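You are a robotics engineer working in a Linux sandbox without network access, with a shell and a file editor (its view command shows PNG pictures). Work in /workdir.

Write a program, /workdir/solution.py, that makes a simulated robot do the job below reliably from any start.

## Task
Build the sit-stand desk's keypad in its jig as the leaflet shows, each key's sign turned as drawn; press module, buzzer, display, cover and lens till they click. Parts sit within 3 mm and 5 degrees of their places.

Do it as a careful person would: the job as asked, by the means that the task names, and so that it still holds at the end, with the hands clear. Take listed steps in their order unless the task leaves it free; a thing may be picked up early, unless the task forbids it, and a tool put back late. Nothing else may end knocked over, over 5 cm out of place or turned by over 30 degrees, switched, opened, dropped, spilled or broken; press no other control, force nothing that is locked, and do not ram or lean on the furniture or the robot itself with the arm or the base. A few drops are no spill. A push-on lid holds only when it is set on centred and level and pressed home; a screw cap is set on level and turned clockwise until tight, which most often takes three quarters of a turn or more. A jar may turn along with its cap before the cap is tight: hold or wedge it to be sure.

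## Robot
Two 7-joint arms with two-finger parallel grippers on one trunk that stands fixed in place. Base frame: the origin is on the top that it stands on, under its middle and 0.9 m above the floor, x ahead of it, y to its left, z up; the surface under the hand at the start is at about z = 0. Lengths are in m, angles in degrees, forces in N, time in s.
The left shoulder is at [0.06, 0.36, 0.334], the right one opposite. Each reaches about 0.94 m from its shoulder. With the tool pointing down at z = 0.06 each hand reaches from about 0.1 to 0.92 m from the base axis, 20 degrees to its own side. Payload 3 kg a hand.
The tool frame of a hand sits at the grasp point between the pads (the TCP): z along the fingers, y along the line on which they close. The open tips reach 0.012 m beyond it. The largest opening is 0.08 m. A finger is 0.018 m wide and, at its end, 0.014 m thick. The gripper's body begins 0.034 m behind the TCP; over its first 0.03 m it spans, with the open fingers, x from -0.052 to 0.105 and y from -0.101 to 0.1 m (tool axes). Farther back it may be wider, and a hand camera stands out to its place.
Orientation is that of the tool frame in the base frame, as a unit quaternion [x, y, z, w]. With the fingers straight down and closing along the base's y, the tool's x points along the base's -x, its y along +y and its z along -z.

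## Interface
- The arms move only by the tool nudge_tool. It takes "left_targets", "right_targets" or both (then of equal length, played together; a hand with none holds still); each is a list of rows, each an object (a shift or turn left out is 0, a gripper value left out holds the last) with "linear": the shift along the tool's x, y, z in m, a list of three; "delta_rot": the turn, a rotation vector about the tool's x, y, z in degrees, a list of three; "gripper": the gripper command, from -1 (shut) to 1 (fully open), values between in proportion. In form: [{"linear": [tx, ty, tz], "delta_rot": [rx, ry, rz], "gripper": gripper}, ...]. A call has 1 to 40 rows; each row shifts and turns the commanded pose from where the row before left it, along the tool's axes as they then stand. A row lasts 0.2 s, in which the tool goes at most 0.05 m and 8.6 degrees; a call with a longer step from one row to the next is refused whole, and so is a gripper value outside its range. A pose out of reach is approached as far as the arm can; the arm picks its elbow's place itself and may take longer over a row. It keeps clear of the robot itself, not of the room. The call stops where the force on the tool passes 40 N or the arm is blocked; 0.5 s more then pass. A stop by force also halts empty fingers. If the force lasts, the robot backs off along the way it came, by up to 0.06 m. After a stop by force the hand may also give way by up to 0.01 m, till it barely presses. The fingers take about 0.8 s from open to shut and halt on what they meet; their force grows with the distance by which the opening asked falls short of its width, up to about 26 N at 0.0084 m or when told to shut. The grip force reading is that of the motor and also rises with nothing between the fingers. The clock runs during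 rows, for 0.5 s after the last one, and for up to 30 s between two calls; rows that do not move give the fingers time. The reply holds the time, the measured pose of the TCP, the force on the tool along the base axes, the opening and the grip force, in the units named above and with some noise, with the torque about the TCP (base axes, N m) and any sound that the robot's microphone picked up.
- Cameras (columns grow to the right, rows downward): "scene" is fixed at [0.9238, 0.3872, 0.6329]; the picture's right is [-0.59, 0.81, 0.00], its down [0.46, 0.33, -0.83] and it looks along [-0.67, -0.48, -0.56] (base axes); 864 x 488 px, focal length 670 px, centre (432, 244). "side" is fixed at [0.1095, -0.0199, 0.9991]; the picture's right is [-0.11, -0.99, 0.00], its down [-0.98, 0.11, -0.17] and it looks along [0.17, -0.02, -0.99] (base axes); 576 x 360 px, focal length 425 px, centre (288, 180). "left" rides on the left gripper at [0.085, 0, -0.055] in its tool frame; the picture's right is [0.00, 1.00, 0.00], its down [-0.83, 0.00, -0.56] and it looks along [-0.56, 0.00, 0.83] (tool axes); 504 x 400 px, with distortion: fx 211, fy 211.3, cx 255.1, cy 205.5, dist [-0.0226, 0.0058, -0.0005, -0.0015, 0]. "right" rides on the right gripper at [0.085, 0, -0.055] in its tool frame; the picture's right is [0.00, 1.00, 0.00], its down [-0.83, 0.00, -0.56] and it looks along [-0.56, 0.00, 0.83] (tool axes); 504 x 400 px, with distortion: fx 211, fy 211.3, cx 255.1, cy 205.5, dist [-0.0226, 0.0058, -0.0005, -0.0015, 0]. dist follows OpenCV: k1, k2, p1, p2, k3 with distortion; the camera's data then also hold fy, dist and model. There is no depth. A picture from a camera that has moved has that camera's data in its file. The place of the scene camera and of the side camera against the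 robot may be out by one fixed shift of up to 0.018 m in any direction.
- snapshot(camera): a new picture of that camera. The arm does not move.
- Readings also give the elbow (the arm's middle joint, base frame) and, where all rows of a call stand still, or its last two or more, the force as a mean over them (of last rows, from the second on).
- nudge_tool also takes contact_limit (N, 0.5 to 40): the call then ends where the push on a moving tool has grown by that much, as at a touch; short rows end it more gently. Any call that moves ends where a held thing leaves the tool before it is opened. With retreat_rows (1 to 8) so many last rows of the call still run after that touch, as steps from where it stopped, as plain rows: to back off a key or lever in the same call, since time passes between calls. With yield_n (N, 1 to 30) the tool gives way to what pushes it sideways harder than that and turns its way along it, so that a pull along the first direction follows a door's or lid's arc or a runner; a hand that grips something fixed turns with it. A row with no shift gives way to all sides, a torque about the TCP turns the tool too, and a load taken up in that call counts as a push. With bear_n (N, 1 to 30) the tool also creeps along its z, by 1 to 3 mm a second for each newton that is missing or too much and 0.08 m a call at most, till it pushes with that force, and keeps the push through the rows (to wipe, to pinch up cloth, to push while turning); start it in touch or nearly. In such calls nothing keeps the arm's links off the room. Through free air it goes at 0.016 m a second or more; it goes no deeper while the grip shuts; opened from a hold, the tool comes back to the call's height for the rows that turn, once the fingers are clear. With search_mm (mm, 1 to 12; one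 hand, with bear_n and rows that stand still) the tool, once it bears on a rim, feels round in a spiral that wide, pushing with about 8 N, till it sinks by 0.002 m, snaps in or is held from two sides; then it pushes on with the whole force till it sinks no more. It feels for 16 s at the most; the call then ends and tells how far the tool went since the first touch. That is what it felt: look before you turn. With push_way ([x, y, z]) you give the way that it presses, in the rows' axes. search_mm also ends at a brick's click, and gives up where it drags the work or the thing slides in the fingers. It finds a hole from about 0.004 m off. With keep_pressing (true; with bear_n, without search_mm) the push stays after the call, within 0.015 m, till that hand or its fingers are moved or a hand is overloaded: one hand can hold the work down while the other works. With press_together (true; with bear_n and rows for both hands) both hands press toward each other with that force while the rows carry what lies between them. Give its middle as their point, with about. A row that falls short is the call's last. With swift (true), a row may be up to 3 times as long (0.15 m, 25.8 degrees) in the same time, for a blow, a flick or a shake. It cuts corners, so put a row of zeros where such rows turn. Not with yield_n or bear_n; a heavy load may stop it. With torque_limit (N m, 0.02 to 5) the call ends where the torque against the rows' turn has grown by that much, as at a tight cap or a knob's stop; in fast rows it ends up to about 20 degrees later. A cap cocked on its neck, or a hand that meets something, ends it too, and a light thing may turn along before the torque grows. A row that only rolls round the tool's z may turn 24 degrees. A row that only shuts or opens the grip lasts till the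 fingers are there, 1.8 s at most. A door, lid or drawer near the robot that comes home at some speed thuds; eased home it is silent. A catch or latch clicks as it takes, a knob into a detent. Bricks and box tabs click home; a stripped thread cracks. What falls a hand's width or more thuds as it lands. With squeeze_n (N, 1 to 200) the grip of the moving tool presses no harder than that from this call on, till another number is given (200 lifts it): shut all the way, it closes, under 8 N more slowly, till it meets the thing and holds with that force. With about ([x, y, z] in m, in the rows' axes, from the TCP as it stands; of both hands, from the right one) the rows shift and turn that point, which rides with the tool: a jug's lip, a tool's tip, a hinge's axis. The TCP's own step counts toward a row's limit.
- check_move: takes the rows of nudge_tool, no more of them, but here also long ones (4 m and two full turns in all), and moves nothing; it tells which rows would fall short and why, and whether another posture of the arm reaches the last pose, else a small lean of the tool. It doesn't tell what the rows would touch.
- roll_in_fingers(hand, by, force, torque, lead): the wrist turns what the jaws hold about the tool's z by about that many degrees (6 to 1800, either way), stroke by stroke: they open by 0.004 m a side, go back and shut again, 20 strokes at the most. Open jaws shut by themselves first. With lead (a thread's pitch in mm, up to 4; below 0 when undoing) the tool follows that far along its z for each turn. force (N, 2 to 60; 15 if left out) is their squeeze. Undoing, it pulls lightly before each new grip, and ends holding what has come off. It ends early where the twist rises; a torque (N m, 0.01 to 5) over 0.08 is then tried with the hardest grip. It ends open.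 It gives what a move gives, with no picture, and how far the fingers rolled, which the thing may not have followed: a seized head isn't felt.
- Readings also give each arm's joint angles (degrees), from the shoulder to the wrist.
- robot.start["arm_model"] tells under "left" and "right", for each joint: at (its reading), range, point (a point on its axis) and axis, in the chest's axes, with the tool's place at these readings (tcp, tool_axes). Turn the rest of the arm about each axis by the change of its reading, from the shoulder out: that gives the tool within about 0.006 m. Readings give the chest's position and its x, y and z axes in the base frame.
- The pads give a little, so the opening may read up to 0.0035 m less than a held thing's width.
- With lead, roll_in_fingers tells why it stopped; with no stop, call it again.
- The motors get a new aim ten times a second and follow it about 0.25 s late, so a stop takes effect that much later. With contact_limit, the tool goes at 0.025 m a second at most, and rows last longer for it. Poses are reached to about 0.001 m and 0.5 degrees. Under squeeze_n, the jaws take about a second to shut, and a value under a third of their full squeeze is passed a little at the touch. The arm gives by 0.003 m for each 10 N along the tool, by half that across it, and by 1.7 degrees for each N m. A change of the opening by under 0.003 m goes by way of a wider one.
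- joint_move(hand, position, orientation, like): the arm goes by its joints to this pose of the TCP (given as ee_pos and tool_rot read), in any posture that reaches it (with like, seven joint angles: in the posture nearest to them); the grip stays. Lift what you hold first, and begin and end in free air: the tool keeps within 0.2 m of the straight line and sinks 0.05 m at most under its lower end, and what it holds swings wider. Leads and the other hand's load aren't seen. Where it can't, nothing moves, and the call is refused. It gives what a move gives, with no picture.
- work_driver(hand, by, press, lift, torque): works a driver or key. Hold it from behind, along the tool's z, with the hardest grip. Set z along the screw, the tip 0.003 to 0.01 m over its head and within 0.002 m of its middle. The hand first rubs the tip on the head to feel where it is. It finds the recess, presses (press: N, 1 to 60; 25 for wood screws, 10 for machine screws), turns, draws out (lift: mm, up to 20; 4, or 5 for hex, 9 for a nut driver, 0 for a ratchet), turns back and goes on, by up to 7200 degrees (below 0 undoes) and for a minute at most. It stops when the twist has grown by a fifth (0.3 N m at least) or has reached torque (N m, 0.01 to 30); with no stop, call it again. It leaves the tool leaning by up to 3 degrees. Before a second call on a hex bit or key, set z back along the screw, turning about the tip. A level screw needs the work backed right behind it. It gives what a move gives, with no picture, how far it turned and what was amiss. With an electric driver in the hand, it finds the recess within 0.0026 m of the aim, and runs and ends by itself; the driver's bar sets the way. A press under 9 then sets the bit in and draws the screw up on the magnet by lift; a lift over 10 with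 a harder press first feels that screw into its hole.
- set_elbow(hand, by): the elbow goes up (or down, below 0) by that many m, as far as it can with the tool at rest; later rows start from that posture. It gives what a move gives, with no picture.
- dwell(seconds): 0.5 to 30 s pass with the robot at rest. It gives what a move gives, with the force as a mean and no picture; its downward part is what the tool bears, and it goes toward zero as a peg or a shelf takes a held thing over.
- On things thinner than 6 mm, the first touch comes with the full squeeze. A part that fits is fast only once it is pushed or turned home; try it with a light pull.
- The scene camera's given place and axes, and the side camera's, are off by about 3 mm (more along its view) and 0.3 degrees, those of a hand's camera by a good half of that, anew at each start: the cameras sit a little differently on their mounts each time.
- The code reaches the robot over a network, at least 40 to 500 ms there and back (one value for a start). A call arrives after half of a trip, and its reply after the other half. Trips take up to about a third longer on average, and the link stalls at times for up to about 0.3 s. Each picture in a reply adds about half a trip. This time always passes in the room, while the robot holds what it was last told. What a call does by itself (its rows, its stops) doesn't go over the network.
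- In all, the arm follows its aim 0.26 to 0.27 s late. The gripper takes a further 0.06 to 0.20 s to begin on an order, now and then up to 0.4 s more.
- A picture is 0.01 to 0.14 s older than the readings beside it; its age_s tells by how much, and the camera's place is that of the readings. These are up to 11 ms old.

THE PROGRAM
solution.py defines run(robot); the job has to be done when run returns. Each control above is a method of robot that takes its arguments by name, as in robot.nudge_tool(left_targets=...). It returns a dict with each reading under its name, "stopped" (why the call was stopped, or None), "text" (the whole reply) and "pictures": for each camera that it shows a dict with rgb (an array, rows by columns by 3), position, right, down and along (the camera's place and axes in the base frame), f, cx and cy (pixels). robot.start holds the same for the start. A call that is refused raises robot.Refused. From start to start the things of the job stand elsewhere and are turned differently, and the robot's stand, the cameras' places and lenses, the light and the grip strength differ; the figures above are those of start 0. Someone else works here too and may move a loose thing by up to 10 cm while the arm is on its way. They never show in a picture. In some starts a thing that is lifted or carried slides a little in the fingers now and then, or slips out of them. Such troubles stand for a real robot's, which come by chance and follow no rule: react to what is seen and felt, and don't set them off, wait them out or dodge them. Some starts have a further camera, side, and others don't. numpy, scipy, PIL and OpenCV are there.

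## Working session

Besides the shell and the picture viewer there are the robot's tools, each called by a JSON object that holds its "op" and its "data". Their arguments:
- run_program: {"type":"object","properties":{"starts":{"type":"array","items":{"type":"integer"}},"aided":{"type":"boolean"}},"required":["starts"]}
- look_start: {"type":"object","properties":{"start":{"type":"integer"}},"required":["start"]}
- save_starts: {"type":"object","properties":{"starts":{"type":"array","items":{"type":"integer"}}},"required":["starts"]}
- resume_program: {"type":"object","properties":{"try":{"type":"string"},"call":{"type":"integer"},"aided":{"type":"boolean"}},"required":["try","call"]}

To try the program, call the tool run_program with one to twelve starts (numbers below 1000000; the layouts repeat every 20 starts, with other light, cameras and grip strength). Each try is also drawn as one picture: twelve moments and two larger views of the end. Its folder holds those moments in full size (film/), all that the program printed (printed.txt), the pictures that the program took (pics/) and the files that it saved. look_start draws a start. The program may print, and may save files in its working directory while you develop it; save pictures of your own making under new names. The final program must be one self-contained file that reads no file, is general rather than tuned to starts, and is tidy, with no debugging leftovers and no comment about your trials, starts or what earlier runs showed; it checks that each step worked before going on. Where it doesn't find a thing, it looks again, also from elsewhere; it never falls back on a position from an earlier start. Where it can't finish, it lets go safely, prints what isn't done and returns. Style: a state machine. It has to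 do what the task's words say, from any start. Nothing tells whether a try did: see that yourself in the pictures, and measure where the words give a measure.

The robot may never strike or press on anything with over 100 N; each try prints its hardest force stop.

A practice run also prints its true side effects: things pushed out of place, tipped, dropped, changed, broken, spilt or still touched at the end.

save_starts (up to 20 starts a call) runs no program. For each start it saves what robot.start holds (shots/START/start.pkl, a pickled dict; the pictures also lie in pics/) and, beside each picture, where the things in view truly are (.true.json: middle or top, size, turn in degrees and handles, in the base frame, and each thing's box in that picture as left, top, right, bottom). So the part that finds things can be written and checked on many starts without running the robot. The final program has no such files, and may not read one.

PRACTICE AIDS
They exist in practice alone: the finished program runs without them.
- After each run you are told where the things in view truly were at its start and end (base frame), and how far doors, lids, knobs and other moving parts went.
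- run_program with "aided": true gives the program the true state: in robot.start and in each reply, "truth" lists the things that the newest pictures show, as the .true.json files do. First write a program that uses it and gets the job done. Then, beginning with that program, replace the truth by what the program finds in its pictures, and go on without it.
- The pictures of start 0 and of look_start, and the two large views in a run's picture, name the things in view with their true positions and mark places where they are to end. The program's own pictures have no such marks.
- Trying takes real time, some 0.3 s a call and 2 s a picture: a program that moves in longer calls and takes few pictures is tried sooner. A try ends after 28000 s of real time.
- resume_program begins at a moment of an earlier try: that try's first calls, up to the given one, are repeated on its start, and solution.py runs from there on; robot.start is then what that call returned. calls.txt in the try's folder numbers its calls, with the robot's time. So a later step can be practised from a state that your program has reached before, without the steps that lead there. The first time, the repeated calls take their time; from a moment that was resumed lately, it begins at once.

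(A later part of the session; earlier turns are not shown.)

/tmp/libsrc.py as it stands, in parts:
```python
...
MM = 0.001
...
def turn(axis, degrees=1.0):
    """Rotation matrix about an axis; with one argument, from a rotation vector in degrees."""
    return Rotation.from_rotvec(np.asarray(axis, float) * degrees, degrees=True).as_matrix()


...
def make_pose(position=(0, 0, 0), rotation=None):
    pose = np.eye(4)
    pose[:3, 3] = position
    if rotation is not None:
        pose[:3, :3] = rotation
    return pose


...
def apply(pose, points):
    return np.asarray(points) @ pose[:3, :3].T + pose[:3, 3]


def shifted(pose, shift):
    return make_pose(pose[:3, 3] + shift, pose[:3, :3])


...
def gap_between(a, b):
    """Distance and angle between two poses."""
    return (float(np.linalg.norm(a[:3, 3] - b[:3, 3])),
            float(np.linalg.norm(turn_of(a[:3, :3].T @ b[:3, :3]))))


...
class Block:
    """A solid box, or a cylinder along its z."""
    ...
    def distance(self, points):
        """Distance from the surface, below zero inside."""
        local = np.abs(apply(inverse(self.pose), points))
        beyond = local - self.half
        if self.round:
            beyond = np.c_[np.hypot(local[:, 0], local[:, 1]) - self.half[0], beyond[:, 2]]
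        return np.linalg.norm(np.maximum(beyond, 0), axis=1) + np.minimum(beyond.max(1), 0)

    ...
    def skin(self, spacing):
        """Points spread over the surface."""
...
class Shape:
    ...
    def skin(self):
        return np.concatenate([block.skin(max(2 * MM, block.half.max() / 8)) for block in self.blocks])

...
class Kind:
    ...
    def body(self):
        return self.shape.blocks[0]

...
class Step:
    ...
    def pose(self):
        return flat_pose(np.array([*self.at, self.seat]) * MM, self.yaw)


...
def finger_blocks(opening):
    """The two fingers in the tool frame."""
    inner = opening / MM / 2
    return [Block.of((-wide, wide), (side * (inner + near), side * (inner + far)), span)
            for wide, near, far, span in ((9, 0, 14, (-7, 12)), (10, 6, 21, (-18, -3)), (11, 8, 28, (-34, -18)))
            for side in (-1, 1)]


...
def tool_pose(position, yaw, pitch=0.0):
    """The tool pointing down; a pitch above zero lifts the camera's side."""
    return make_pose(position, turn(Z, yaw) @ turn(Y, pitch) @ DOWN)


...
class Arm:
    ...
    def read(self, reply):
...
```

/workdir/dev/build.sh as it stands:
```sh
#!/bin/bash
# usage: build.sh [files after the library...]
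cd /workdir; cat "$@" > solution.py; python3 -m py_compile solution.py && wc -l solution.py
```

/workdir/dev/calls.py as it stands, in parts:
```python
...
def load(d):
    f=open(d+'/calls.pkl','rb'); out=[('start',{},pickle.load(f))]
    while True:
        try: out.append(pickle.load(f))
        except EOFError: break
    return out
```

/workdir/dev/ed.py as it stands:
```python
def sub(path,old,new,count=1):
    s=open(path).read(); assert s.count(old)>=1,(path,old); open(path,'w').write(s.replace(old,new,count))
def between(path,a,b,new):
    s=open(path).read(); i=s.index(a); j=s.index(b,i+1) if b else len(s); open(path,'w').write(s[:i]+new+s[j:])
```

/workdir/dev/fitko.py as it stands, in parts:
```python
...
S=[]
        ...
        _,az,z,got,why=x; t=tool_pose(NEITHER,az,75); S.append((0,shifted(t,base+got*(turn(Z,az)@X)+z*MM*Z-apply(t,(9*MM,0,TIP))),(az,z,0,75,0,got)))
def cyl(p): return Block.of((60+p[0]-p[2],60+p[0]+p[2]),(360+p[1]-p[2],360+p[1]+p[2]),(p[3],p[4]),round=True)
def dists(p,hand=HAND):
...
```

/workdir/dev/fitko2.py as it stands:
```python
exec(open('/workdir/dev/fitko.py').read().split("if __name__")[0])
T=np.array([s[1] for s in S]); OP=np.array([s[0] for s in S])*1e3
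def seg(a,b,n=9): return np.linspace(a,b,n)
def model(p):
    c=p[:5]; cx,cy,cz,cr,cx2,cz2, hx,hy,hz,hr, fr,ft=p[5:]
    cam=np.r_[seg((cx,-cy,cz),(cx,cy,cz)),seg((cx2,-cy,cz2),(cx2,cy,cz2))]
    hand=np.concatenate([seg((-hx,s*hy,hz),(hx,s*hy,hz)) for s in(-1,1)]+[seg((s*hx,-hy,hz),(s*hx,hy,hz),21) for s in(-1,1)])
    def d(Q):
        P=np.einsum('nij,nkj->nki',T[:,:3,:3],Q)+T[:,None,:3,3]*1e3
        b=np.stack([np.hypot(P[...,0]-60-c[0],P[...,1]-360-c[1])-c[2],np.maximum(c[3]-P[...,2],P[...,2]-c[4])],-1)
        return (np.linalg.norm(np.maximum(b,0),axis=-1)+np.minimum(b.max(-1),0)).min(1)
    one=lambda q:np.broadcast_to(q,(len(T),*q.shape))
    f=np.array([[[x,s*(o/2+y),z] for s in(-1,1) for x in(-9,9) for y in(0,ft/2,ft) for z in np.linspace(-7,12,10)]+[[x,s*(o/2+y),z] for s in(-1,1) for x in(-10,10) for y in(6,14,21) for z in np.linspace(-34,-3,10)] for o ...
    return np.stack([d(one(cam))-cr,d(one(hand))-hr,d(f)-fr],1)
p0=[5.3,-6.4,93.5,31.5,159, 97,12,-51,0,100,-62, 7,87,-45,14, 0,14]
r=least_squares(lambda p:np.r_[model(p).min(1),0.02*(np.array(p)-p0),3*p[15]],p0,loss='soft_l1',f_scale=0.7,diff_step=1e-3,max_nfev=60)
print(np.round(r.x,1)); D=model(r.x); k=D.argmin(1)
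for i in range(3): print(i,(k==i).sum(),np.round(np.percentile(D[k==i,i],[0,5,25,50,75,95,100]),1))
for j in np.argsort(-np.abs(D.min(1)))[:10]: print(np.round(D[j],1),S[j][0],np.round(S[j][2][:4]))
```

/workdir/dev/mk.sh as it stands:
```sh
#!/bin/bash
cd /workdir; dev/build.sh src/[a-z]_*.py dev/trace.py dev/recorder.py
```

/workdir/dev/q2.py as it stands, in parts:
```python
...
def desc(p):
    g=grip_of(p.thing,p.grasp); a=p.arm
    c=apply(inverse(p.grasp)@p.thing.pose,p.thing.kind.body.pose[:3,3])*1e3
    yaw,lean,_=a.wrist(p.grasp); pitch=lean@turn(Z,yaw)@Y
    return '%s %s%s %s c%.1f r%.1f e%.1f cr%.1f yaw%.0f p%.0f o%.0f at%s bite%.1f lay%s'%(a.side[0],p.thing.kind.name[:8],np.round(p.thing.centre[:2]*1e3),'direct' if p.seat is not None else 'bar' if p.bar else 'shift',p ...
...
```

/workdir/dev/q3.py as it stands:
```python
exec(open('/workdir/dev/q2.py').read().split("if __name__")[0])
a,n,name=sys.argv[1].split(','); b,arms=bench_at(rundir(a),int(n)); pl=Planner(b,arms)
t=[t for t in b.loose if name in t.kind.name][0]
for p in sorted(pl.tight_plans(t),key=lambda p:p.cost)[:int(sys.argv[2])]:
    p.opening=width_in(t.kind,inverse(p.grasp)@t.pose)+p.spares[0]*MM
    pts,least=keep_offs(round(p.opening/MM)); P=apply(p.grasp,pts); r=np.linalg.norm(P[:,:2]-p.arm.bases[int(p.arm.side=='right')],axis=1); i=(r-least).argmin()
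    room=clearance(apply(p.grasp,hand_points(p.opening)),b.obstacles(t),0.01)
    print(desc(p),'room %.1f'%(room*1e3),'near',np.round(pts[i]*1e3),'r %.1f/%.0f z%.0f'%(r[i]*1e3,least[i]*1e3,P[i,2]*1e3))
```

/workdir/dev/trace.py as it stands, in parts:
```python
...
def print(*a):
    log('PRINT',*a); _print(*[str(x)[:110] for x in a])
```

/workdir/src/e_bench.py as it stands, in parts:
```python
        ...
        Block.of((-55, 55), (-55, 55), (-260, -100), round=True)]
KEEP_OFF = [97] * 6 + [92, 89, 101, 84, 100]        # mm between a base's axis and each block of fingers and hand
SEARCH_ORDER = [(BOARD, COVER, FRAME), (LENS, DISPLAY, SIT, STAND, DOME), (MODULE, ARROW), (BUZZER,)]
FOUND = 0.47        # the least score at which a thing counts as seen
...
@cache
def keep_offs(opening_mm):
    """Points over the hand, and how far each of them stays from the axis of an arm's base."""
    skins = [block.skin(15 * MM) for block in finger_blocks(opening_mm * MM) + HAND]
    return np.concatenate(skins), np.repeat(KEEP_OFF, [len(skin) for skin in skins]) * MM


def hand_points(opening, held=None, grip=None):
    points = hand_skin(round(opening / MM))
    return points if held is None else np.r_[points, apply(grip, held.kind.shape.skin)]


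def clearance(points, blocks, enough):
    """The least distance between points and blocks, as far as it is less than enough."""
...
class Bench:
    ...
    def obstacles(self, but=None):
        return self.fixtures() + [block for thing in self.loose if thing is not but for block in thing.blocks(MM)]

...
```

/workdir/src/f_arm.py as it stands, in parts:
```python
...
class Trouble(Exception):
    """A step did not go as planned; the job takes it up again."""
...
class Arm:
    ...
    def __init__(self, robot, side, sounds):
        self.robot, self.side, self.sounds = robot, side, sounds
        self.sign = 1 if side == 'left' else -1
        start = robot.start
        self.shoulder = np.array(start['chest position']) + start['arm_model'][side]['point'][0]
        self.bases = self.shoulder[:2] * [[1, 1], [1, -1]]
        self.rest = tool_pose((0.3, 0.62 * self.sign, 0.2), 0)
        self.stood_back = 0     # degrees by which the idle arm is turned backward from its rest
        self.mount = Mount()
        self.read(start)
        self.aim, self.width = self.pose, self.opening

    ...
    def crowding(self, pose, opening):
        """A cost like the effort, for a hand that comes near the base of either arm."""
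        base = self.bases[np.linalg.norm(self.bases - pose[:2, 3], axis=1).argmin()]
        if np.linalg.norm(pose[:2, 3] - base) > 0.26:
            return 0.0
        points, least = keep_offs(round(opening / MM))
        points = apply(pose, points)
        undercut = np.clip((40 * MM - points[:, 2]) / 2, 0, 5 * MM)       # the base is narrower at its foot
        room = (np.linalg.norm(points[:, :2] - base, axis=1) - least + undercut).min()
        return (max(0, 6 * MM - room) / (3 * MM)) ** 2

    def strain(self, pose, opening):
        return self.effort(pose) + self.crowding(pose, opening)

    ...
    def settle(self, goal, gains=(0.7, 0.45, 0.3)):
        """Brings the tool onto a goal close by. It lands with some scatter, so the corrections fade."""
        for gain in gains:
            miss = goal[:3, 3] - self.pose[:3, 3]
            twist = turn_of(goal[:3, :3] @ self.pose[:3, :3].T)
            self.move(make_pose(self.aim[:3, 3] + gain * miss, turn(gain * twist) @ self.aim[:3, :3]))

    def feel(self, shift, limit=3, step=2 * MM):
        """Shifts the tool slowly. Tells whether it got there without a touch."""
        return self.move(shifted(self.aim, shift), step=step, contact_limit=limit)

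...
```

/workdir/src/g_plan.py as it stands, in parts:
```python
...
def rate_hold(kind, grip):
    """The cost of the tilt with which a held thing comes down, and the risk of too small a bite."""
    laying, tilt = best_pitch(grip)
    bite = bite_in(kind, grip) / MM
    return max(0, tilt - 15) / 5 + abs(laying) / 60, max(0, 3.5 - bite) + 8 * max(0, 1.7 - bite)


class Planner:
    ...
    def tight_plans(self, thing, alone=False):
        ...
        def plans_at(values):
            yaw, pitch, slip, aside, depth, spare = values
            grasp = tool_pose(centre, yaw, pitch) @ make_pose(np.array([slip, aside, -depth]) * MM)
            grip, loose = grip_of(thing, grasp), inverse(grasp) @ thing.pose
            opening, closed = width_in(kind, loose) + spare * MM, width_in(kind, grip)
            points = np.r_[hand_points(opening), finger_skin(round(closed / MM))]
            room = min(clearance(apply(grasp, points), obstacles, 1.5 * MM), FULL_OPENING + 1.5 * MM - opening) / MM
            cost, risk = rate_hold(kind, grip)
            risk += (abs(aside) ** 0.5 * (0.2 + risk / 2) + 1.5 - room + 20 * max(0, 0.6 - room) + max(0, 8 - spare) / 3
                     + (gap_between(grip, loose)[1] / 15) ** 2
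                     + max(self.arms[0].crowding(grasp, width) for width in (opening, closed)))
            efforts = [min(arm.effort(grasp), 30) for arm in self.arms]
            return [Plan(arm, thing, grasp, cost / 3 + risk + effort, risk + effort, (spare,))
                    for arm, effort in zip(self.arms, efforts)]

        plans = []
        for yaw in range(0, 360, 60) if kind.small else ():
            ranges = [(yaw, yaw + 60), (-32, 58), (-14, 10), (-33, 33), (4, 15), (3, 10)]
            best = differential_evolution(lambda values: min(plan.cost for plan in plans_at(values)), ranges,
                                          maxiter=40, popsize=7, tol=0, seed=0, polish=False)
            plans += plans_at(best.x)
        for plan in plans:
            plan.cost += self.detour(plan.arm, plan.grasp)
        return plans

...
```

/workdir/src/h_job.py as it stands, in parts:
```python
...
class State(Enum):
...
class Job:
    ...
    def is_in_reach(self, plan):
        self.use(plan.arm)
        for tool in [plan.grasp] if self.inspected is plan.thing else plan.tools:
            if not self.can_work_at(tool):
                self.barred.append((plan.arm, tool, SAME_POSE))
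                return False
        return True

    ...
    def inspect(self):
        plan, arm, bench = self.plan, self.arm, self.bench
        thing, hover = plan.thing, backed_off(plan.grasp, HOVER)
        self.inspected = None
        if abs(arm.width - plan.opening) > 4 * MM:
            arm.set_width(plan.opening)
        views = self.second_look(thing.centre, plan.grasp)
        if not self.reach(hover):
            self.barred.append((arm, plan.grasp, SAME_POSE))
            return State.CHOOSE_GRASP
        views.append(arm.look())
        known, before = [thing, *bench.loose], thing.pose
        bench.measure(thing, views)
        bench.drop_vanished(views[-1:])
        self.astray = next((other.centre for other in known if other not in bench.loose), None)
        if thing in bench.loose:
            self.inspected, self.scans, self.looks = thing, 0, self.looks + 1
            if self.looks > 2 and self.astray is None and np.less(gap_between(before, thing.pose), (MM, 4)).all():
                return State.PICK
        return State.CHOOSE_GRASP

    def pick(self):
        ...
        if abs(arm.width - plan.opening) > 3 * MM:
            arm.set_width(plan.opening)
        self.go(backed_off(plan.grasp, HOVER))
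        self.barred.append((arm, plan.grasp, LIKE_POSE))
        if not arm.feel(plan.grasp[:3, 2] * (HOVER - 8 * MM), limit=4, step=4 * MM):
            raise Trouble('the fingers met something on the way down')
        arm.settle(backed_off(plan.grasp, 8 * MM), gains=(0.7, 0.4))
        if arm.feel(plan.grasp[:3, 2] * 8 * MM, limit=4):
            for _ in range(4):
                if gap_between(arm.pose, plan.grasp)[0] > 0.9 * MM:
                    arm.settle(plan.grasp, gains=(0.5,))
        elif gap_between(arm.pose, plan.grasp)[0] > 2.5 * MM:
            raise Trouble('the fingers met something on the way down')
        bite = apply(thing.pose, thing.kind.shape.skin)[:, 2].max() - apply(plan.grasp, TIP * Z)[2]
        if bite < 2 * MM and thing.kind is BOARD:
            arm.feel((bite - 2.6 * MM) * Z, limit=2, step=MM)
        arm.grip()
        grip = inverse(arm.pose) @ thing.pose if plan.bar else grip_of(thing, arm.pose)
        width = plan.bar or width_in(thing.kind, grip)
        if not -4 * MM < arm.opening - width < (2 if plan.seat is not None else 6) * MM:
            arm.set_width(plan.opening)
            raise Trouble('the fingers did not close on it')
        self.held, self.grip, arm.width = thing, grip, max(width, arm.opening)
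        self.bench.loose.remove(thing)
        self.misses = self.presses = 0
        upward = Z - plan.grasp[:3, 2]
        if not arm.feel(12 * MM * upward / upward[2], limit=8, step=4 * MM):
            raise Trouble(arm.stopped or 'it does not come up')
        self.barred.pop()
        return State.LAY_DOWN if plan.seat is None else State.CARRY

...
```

```bash
cd /workdir; python3 - <<'E'
import pickle,re,collections
o=pickle.load(open('runs/036_start13/map.pkl','rb'))
T={(x[1],x[2]):x[3:] for x in o if x[0]=='map'}
zs=sorted({z for _,z in T}); print('az  ',*['%6d'%z for z in zs])
for az in sorted({a for a,_ in T}):
    print('%4d'%az,*['%6s'%(('%.1f'%(T[az,z][0]*1e3) if T[az,z][0] else '-')+('' if 'body' in T[az,z][1] else T[az,z][1][0])) for z in zs])
print(collections.Counter((x[-1][:40],x[-2] is None,x[5]<0) for x in o if x[0]=='pose'))
E
```

```text
az       25     45    160
 -80   66.8   87.8   84.8
 -65   69.8   89.2   86.3
 -50   69.8   92.2   87.8
 -35   72.8   93.8   90.8
 -20   74.3   95.2   92.2
  -5   77.3   98.2   95.2
  10   78.8   99.8   96.8
  25   78.8   99.8   96.8
  40   78.8  101.2   98.2
  55   78.8  101.2   98.2
  70   78.8  101.2   98.2
Counter({("the arm would meet the robot's body", False, True): 147, ("the arm would meet the robot's body", False, False): 73, ("the arm would meet the robot's body", True, True): 43, ('joint 4, 7 at its end (1 is at the shoul', False, True): 15, ('joint 3, 4 at its end (1 is at the shoul', False, True): 1, ("the arm would meet the robot's body", True, False): 1})
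```

```bash
cd /workdir; python3 - <<'E'
s=open('dev/fitko.py').read()
s=s.replace("def cyl(p)","""for x in pickle.load(open('runs/036_start13/map.pkl','rb')):
    if x[0]=='pose' and x[-2] and 'body' in x[-1]:
        _,op,az,z,yaw,pitch,r,got,why=x; az,yaw=-az,-yaw; S.append((op,tool_pose(base+got*(turn(Z,az)@X)+z*MM*Z,az+yaw,pitch),(az,z,yaw,pitch,r,got)))
def cyl(p)""",1)
open('dev/fitko.py','w').write(s)
s=open('dev/fitko2.py').read()
s=s.replace("fr,ft=p[5:]","fr,ft,bx,by,bz,br,hx0=p[5:]").replace("100,-62, 7,87,-45,14, 0,14]","108,-63, 7,87,-45,14, 0,14, -45,12,-52,6,0]")
s=s.replace("d(f)-fr],1)","d(f)-fr,d(one(seg((bx,-by,bz),(bx,by,bz))))-br],1)").replace("range(3)","range(4)").replace("print(np.round(r.x,1))","print(np.round(r.x,1).tolist())")
s=s.replace("    def d(Q):","    hand=hand+[hx0,0,0]\n    def d(Q):").replace("for i in range(4): print","for i in range(4): (k==i).any() and print")
open('dev/fitko2.py','w').write(s)
E
python3 dev/fitko2.py
```

```text
[5.1, -6.3, 93.3, 31.5, 160.2, 96.2, 12.3, -48.8, -0.3, 107.5, -65.2, 6.7, 86.8, -45.1, 14.5, -0.2, 15.7, -47.6, 11.2, -50.4, 7.6, -0.2]
0 348 [-2.1 -1.3 -0.5  0.   0.5  1.2  2.2]
1 306 [-2.4 -1.3 -0.5  0.1  0.5  1.2  2.1]
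2 155 [-3.3 -1.6 -0.4 -0.   0.4  0.9 18. ]
3 16 [-0.6 -0.5 -0.3 -0.2  0.4  0.9  1.7]
[134.9  30.   18.   20.3] 0.0 [  42.   32. -205.  -39.]
[131.1  23.9  11.2  13.3] 0.05 [  34.   21. -205.  -38.]
[124.4   9.7   4.6  16.5] 0.05 [   4.   24. -220.  -39.]
[ 2.5  0.1 -3.3 70.5] 0.05 [45. 26. 54. 45.]
[25.5  3.2 -3.3 77.8] 0.08 [  2.  26. -55.  54.]
[ 4.4  7.3 -2.4 69.6] 0.05 [-54.  22. -46.  54.]
[49.1 -2.4 14.2 89.5] 0.08 [53. 17. 72. 41.]
[121.7   0.8  -2.2  23.7] 0.08 [  48.   29. -229.  -39.]
[  2.2  64.   49.3 121.5] 0.05 [-51.  29. -11.  29.]
[32.   0.7 -2.2 78.4] 0.08 [51. 25. 65. 56.]
```

```bash
cd /workdir; python3 - <<'E'
exec(open('dev/ed.py').read())
A,P,J,B,D='src/f_arm.py','src/g_plan.py','src/h_job.py','src/e_bench.py','src/d_search.py'
between(B,"KEEP_OFF = ","SEARCH_ORDER","""# An arm keeps its fingers and these balls on its hand (x, y, z and radius in mm) out of the posts round each base.
BALLS = np.array([(x, y, z, 14.5) for x in (-7, 7) for y in range(-87, 88, 29) for z in (-45, -90)]
                 + [(x, y, z, radius) for y in (-12, 0, 12)
                    for x, z, radius in ((96, -49, 0), (107.5, -65, 0), (-47.5, -50.5, 7.5))]) * MM
""")
between(B,"@cache\ndef keep_offs","def hand_points",'''@cache
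def hand_balls(opening_mm):
    fingers = np.concatenate([block.skin(6 * MM) for block in finger_blocks(opening_mm * MM)])
    return np.r_[BALLS, np.pad(fingers, ((0, 0), (0, 1)))]


def posts_round(base):
    """The foot and column of an arm, and the wider collar that sits a little off their axis."""
    collar = base + np.array([5.2, -6.4 * np.sign(base[1])]) * MM
    return [Block(make_pose([*centre, height * MM]), np.array([radius, radius, half]) * MM, round=True)
            for centre, radius, height, half in ((base, 72, 200, 200), (collar, 93.3, 96, 64.5))]


''')
between(A,"        base = self.bases[np.linalg.norm","    def strain",'''        nearest = np.linalg.norm(self.bases - pose[:2, 3], axis=1).argmin()
        if np.linalg.norm(pose[:2, 3] - self.bases[nearest]) > 0.26:
            return 0.0
        balls = hand_balls(round(opening / MM))
        room = min((post.distance(apply(pose, balls[:, :3])) - balls[:, 3]).min() for post in self.posts[nearest])
        return (max(0, 4 * MM - room) / (1.5 * MM)) ** 2

''')
sub(A,"""        self.rest = tool_pose""","""        self.posts = [posts_round(base) for base in self.bases]
        self.rest = tool_pose""")
sub(P,"max(0, 3.5 - bite) + 8 * max(0, 1.7 - bite)","max(0, 3.5 + kind.body.round - bite) + 8 * max(0, 1.7 - bite)")
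sub(P,"""            yaw, pitch, slip, aside, depth, spare = values
""","""            yaw, pitch, slip, aside, depth, spare = values
            aside -= np.clip(aside, -15, 15)        # so that the search also finds the plain, centred grasp
""")
sub(P,"(-33, 33), (4, 15)","(-48, 48), (4, 15)")
sub(P,"""            risk += (abs(aside) ** 0.5 * (0.2 + risk / 2) + 1.5 - room + 20 * max(0, 0.6 - room) + max(0, 8 - spare) / 3
                     + (gap_between(grip, loose)[1] / 15) ** 2
""","""            risk += (abs(aside) / 30 + (aside != 0) * (0.5 + risk) + max(0, 8 - spare) / 3
                     + 1.5 - room + 20 * max(0, 0.6 - room) + (gap_between(grip, loose)[1] / 15) ** 2
""")
sub(J,"""            if self.looks > 2 and self.astray is None and np.less(gap_between(before, thing.pose), (MM, 4)).all():
                return State.PICK""","""            confirmed = self.astray is None and np.less(gap_between(before, thing.pose), (MM, 4)).all()
            if self.looks > 2 and confirmed and self.is_in_reach(plan):
                return State.PICK""")
sub(J,"""                    arm.settle(plan.grasp, gains=(0.5,))
        elif gap_between(arm.pose, plan.grasp)[0] > 2.5 * MM:
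            raise Trouble('the fingers met something on the way down')
""","""                    arm.settle(plan.grasp, gains=(0.5,))
        if gap_between(arm.pose, plan.grasp)[0] > 2.5 * MM:
            raise Trouble('the fingers did not get all the way down')
""")
sub(J,"""        upward = Z - plan.grasp[:3, 2]
        if not arm.feel(12 * MM * upward / upward[2], limit=8, step=4 * MM):""","""        lifts = [12 * MM * way / way[2] for way in (Z, Z - plan.grasp[:3, 2], -plan.grasp[:3, 2])]
        lift = min(lifts, key=lambda lift: sum(arm.crowding(shifted(arm.aim, share * lift), width) for share in (0.5, 1)))
        if not arm.feel(lift, limit=8, step=4 * MM):""")
s=open('dev/q3.py').read()
s=s[:s.index("    pts,least")]+"    room=clearance(apply(p.grasp,hand_points(p.opening)),b.obstacles(t),0.01)\n    print(desc(p),'room %.1f'%(room*1e3),np.round(p.grasp[:3,3]*1e3,1))\n"
open('dev/q3.py','w').write(s)
E
time python3 dev/q3.py 033:110,246,buzzer 3; python3 dev/q3.py 033:10,238,buzzer 3; python3 dev/q3.py 033:53,160,module 6;  python3 dev/q3.py 033:73,160,module 4
```

```text
l buzzer[157. 397.] shift c1.2 r0.3 e0.3 cr0.0 yaw28 p58 o21 at[-6.3  0.  10.4] bite4.6 lay[50.  8.] room 1.5 [162.3 399.7  24.5]
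l buzzer[157. 397.] shift c6.1 r5.2 e0.3 cr2.2 yaw-0 p52 o72 at[ -4.6 -26.2  11.2] bite4.3 lay[50.  2.] room 0.6 [163.3 423.4  24.2]
l buzzer[157. 397.] shift c8.0 r7.0 e0.4 cr2.6 yaw60 p58 o18 at[-3.3 -0.  13.4] bite1.7 lay[50.  8.] room -1.6 [162.1 405.5  23.6]
l buzzer[157. 397.] shift c1.2 r0.3 e0.3 cr0.0 yaw29 p58 o20 at[-6.  -0.  10.6] bite4.5 lay[50.  8.] room 1.5 [162.6 400.2  24.5]
l buzzer[157. 397.] shift c6.1 r5.2 e0.3 cr2.1 yaw-0 p51 o75 at[ -4.4 -28.   11.1] bite4.3 lay[50.  1.] room 0.6 [163.6 425.4  24.2]
l buzzer[157. 397.] shift c7.5 r6.6 e0.4 cr2.6 yaw60 p58 o19 at[-3.3  0.  13.3] bite1.8 lay[50.  8.] room -1.5 [162.2 405.7  23.6]
l radio mo[155. 299.] shift c3.3 r2.3 e0.6 cr0.1 yaw-61 p46 o80 at[ -1.6 -27.1  15.3] bite3.8 lay[46.  0.] room 1.4 [184.  303.6  25.3]
r radio mo[155. 299.] shift c3.9 r2.7 e0.3 cr0.1 yaw118 p-25 o76 at[-6.2 24.7 14.8] bite3.5 lay[-24.   1.] room 0.7 [182.8 300.4  24.3]
r radio mo[155. 299.] shift c5.0 r3.7 e2.0 cr0.1 yaw299 p46 o80 at[ -1.6 -27.1  15.3] bite3.8 lay[46.  0.] room 1.4 [184.  303.6  25.3]
l radio mo[155. 299.] shift c10.9 r9.9 e0.3 cr2.3 yaw-2 p54 o44 at[-6.2  7.8 14. ] bite3.5 lay[50.  4.] room 0.7 [162.8 291.   26.8]
r radio mo[155. 299.] shift c12.1 r10.8 e1.3 cr2.3 yaw-2 p54 o44 at[-6.2  7.8 14. ] bite3.5 lay[50.  4.] room 0.7 [162.8 291.   26.8]
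l radio mo[155. 299.] shift c12.9 r12.0 e0.4 cr5.6 yaw2 p55 o28 at[-6.9 -0.  15.2] bite2.9 lay[50.  5.] room 0.6 [163.9 299.3  27.9]
l radio mo[156. 299.] shift c3.2 r2.2 e0.6 cr0.0 yaw-61 p46 o79 at[ -2.3 -26.5  15.4] bite3.8 lay[46.  0.] room 1.9 [184.  303.4  25.9]
r radio mo[156. 299.] shift c3.7 r2.4 e0.3 cr0.1 yaw118 p-24 o76 at[-5.7 24.4 14.7] bite3.5 lay[-24.   0.] room 1.0 [183.1 300.4  24.6]
r radio mo[156. 299.] shift c4.8 r3.5 e2.0 cr0.0 yaw299 p46 o79 at[ -2.3 -26.5  15.4] bite3.8 lay[46.  0.] room 1.9 [184.  303.4  25.9]
l radio mo[156. 299.] shift c9.2 r8.2 e0.3 cr0.7 yaw-30 p53 o81 at[ -7.  -26.5  14.8] bite2.7 lay[50.  3.] room 0.8 [176.1 317.9  28. ]
real	0m13.526s
user	0m13.607s
sys	0m0.056s
```

```bash
cd /workdir; dev/mk.sh; rm -rf src_037; cp -r src src_037; rm -f runs/033*/calls.pkl
```

```text
2246 solution.py
```

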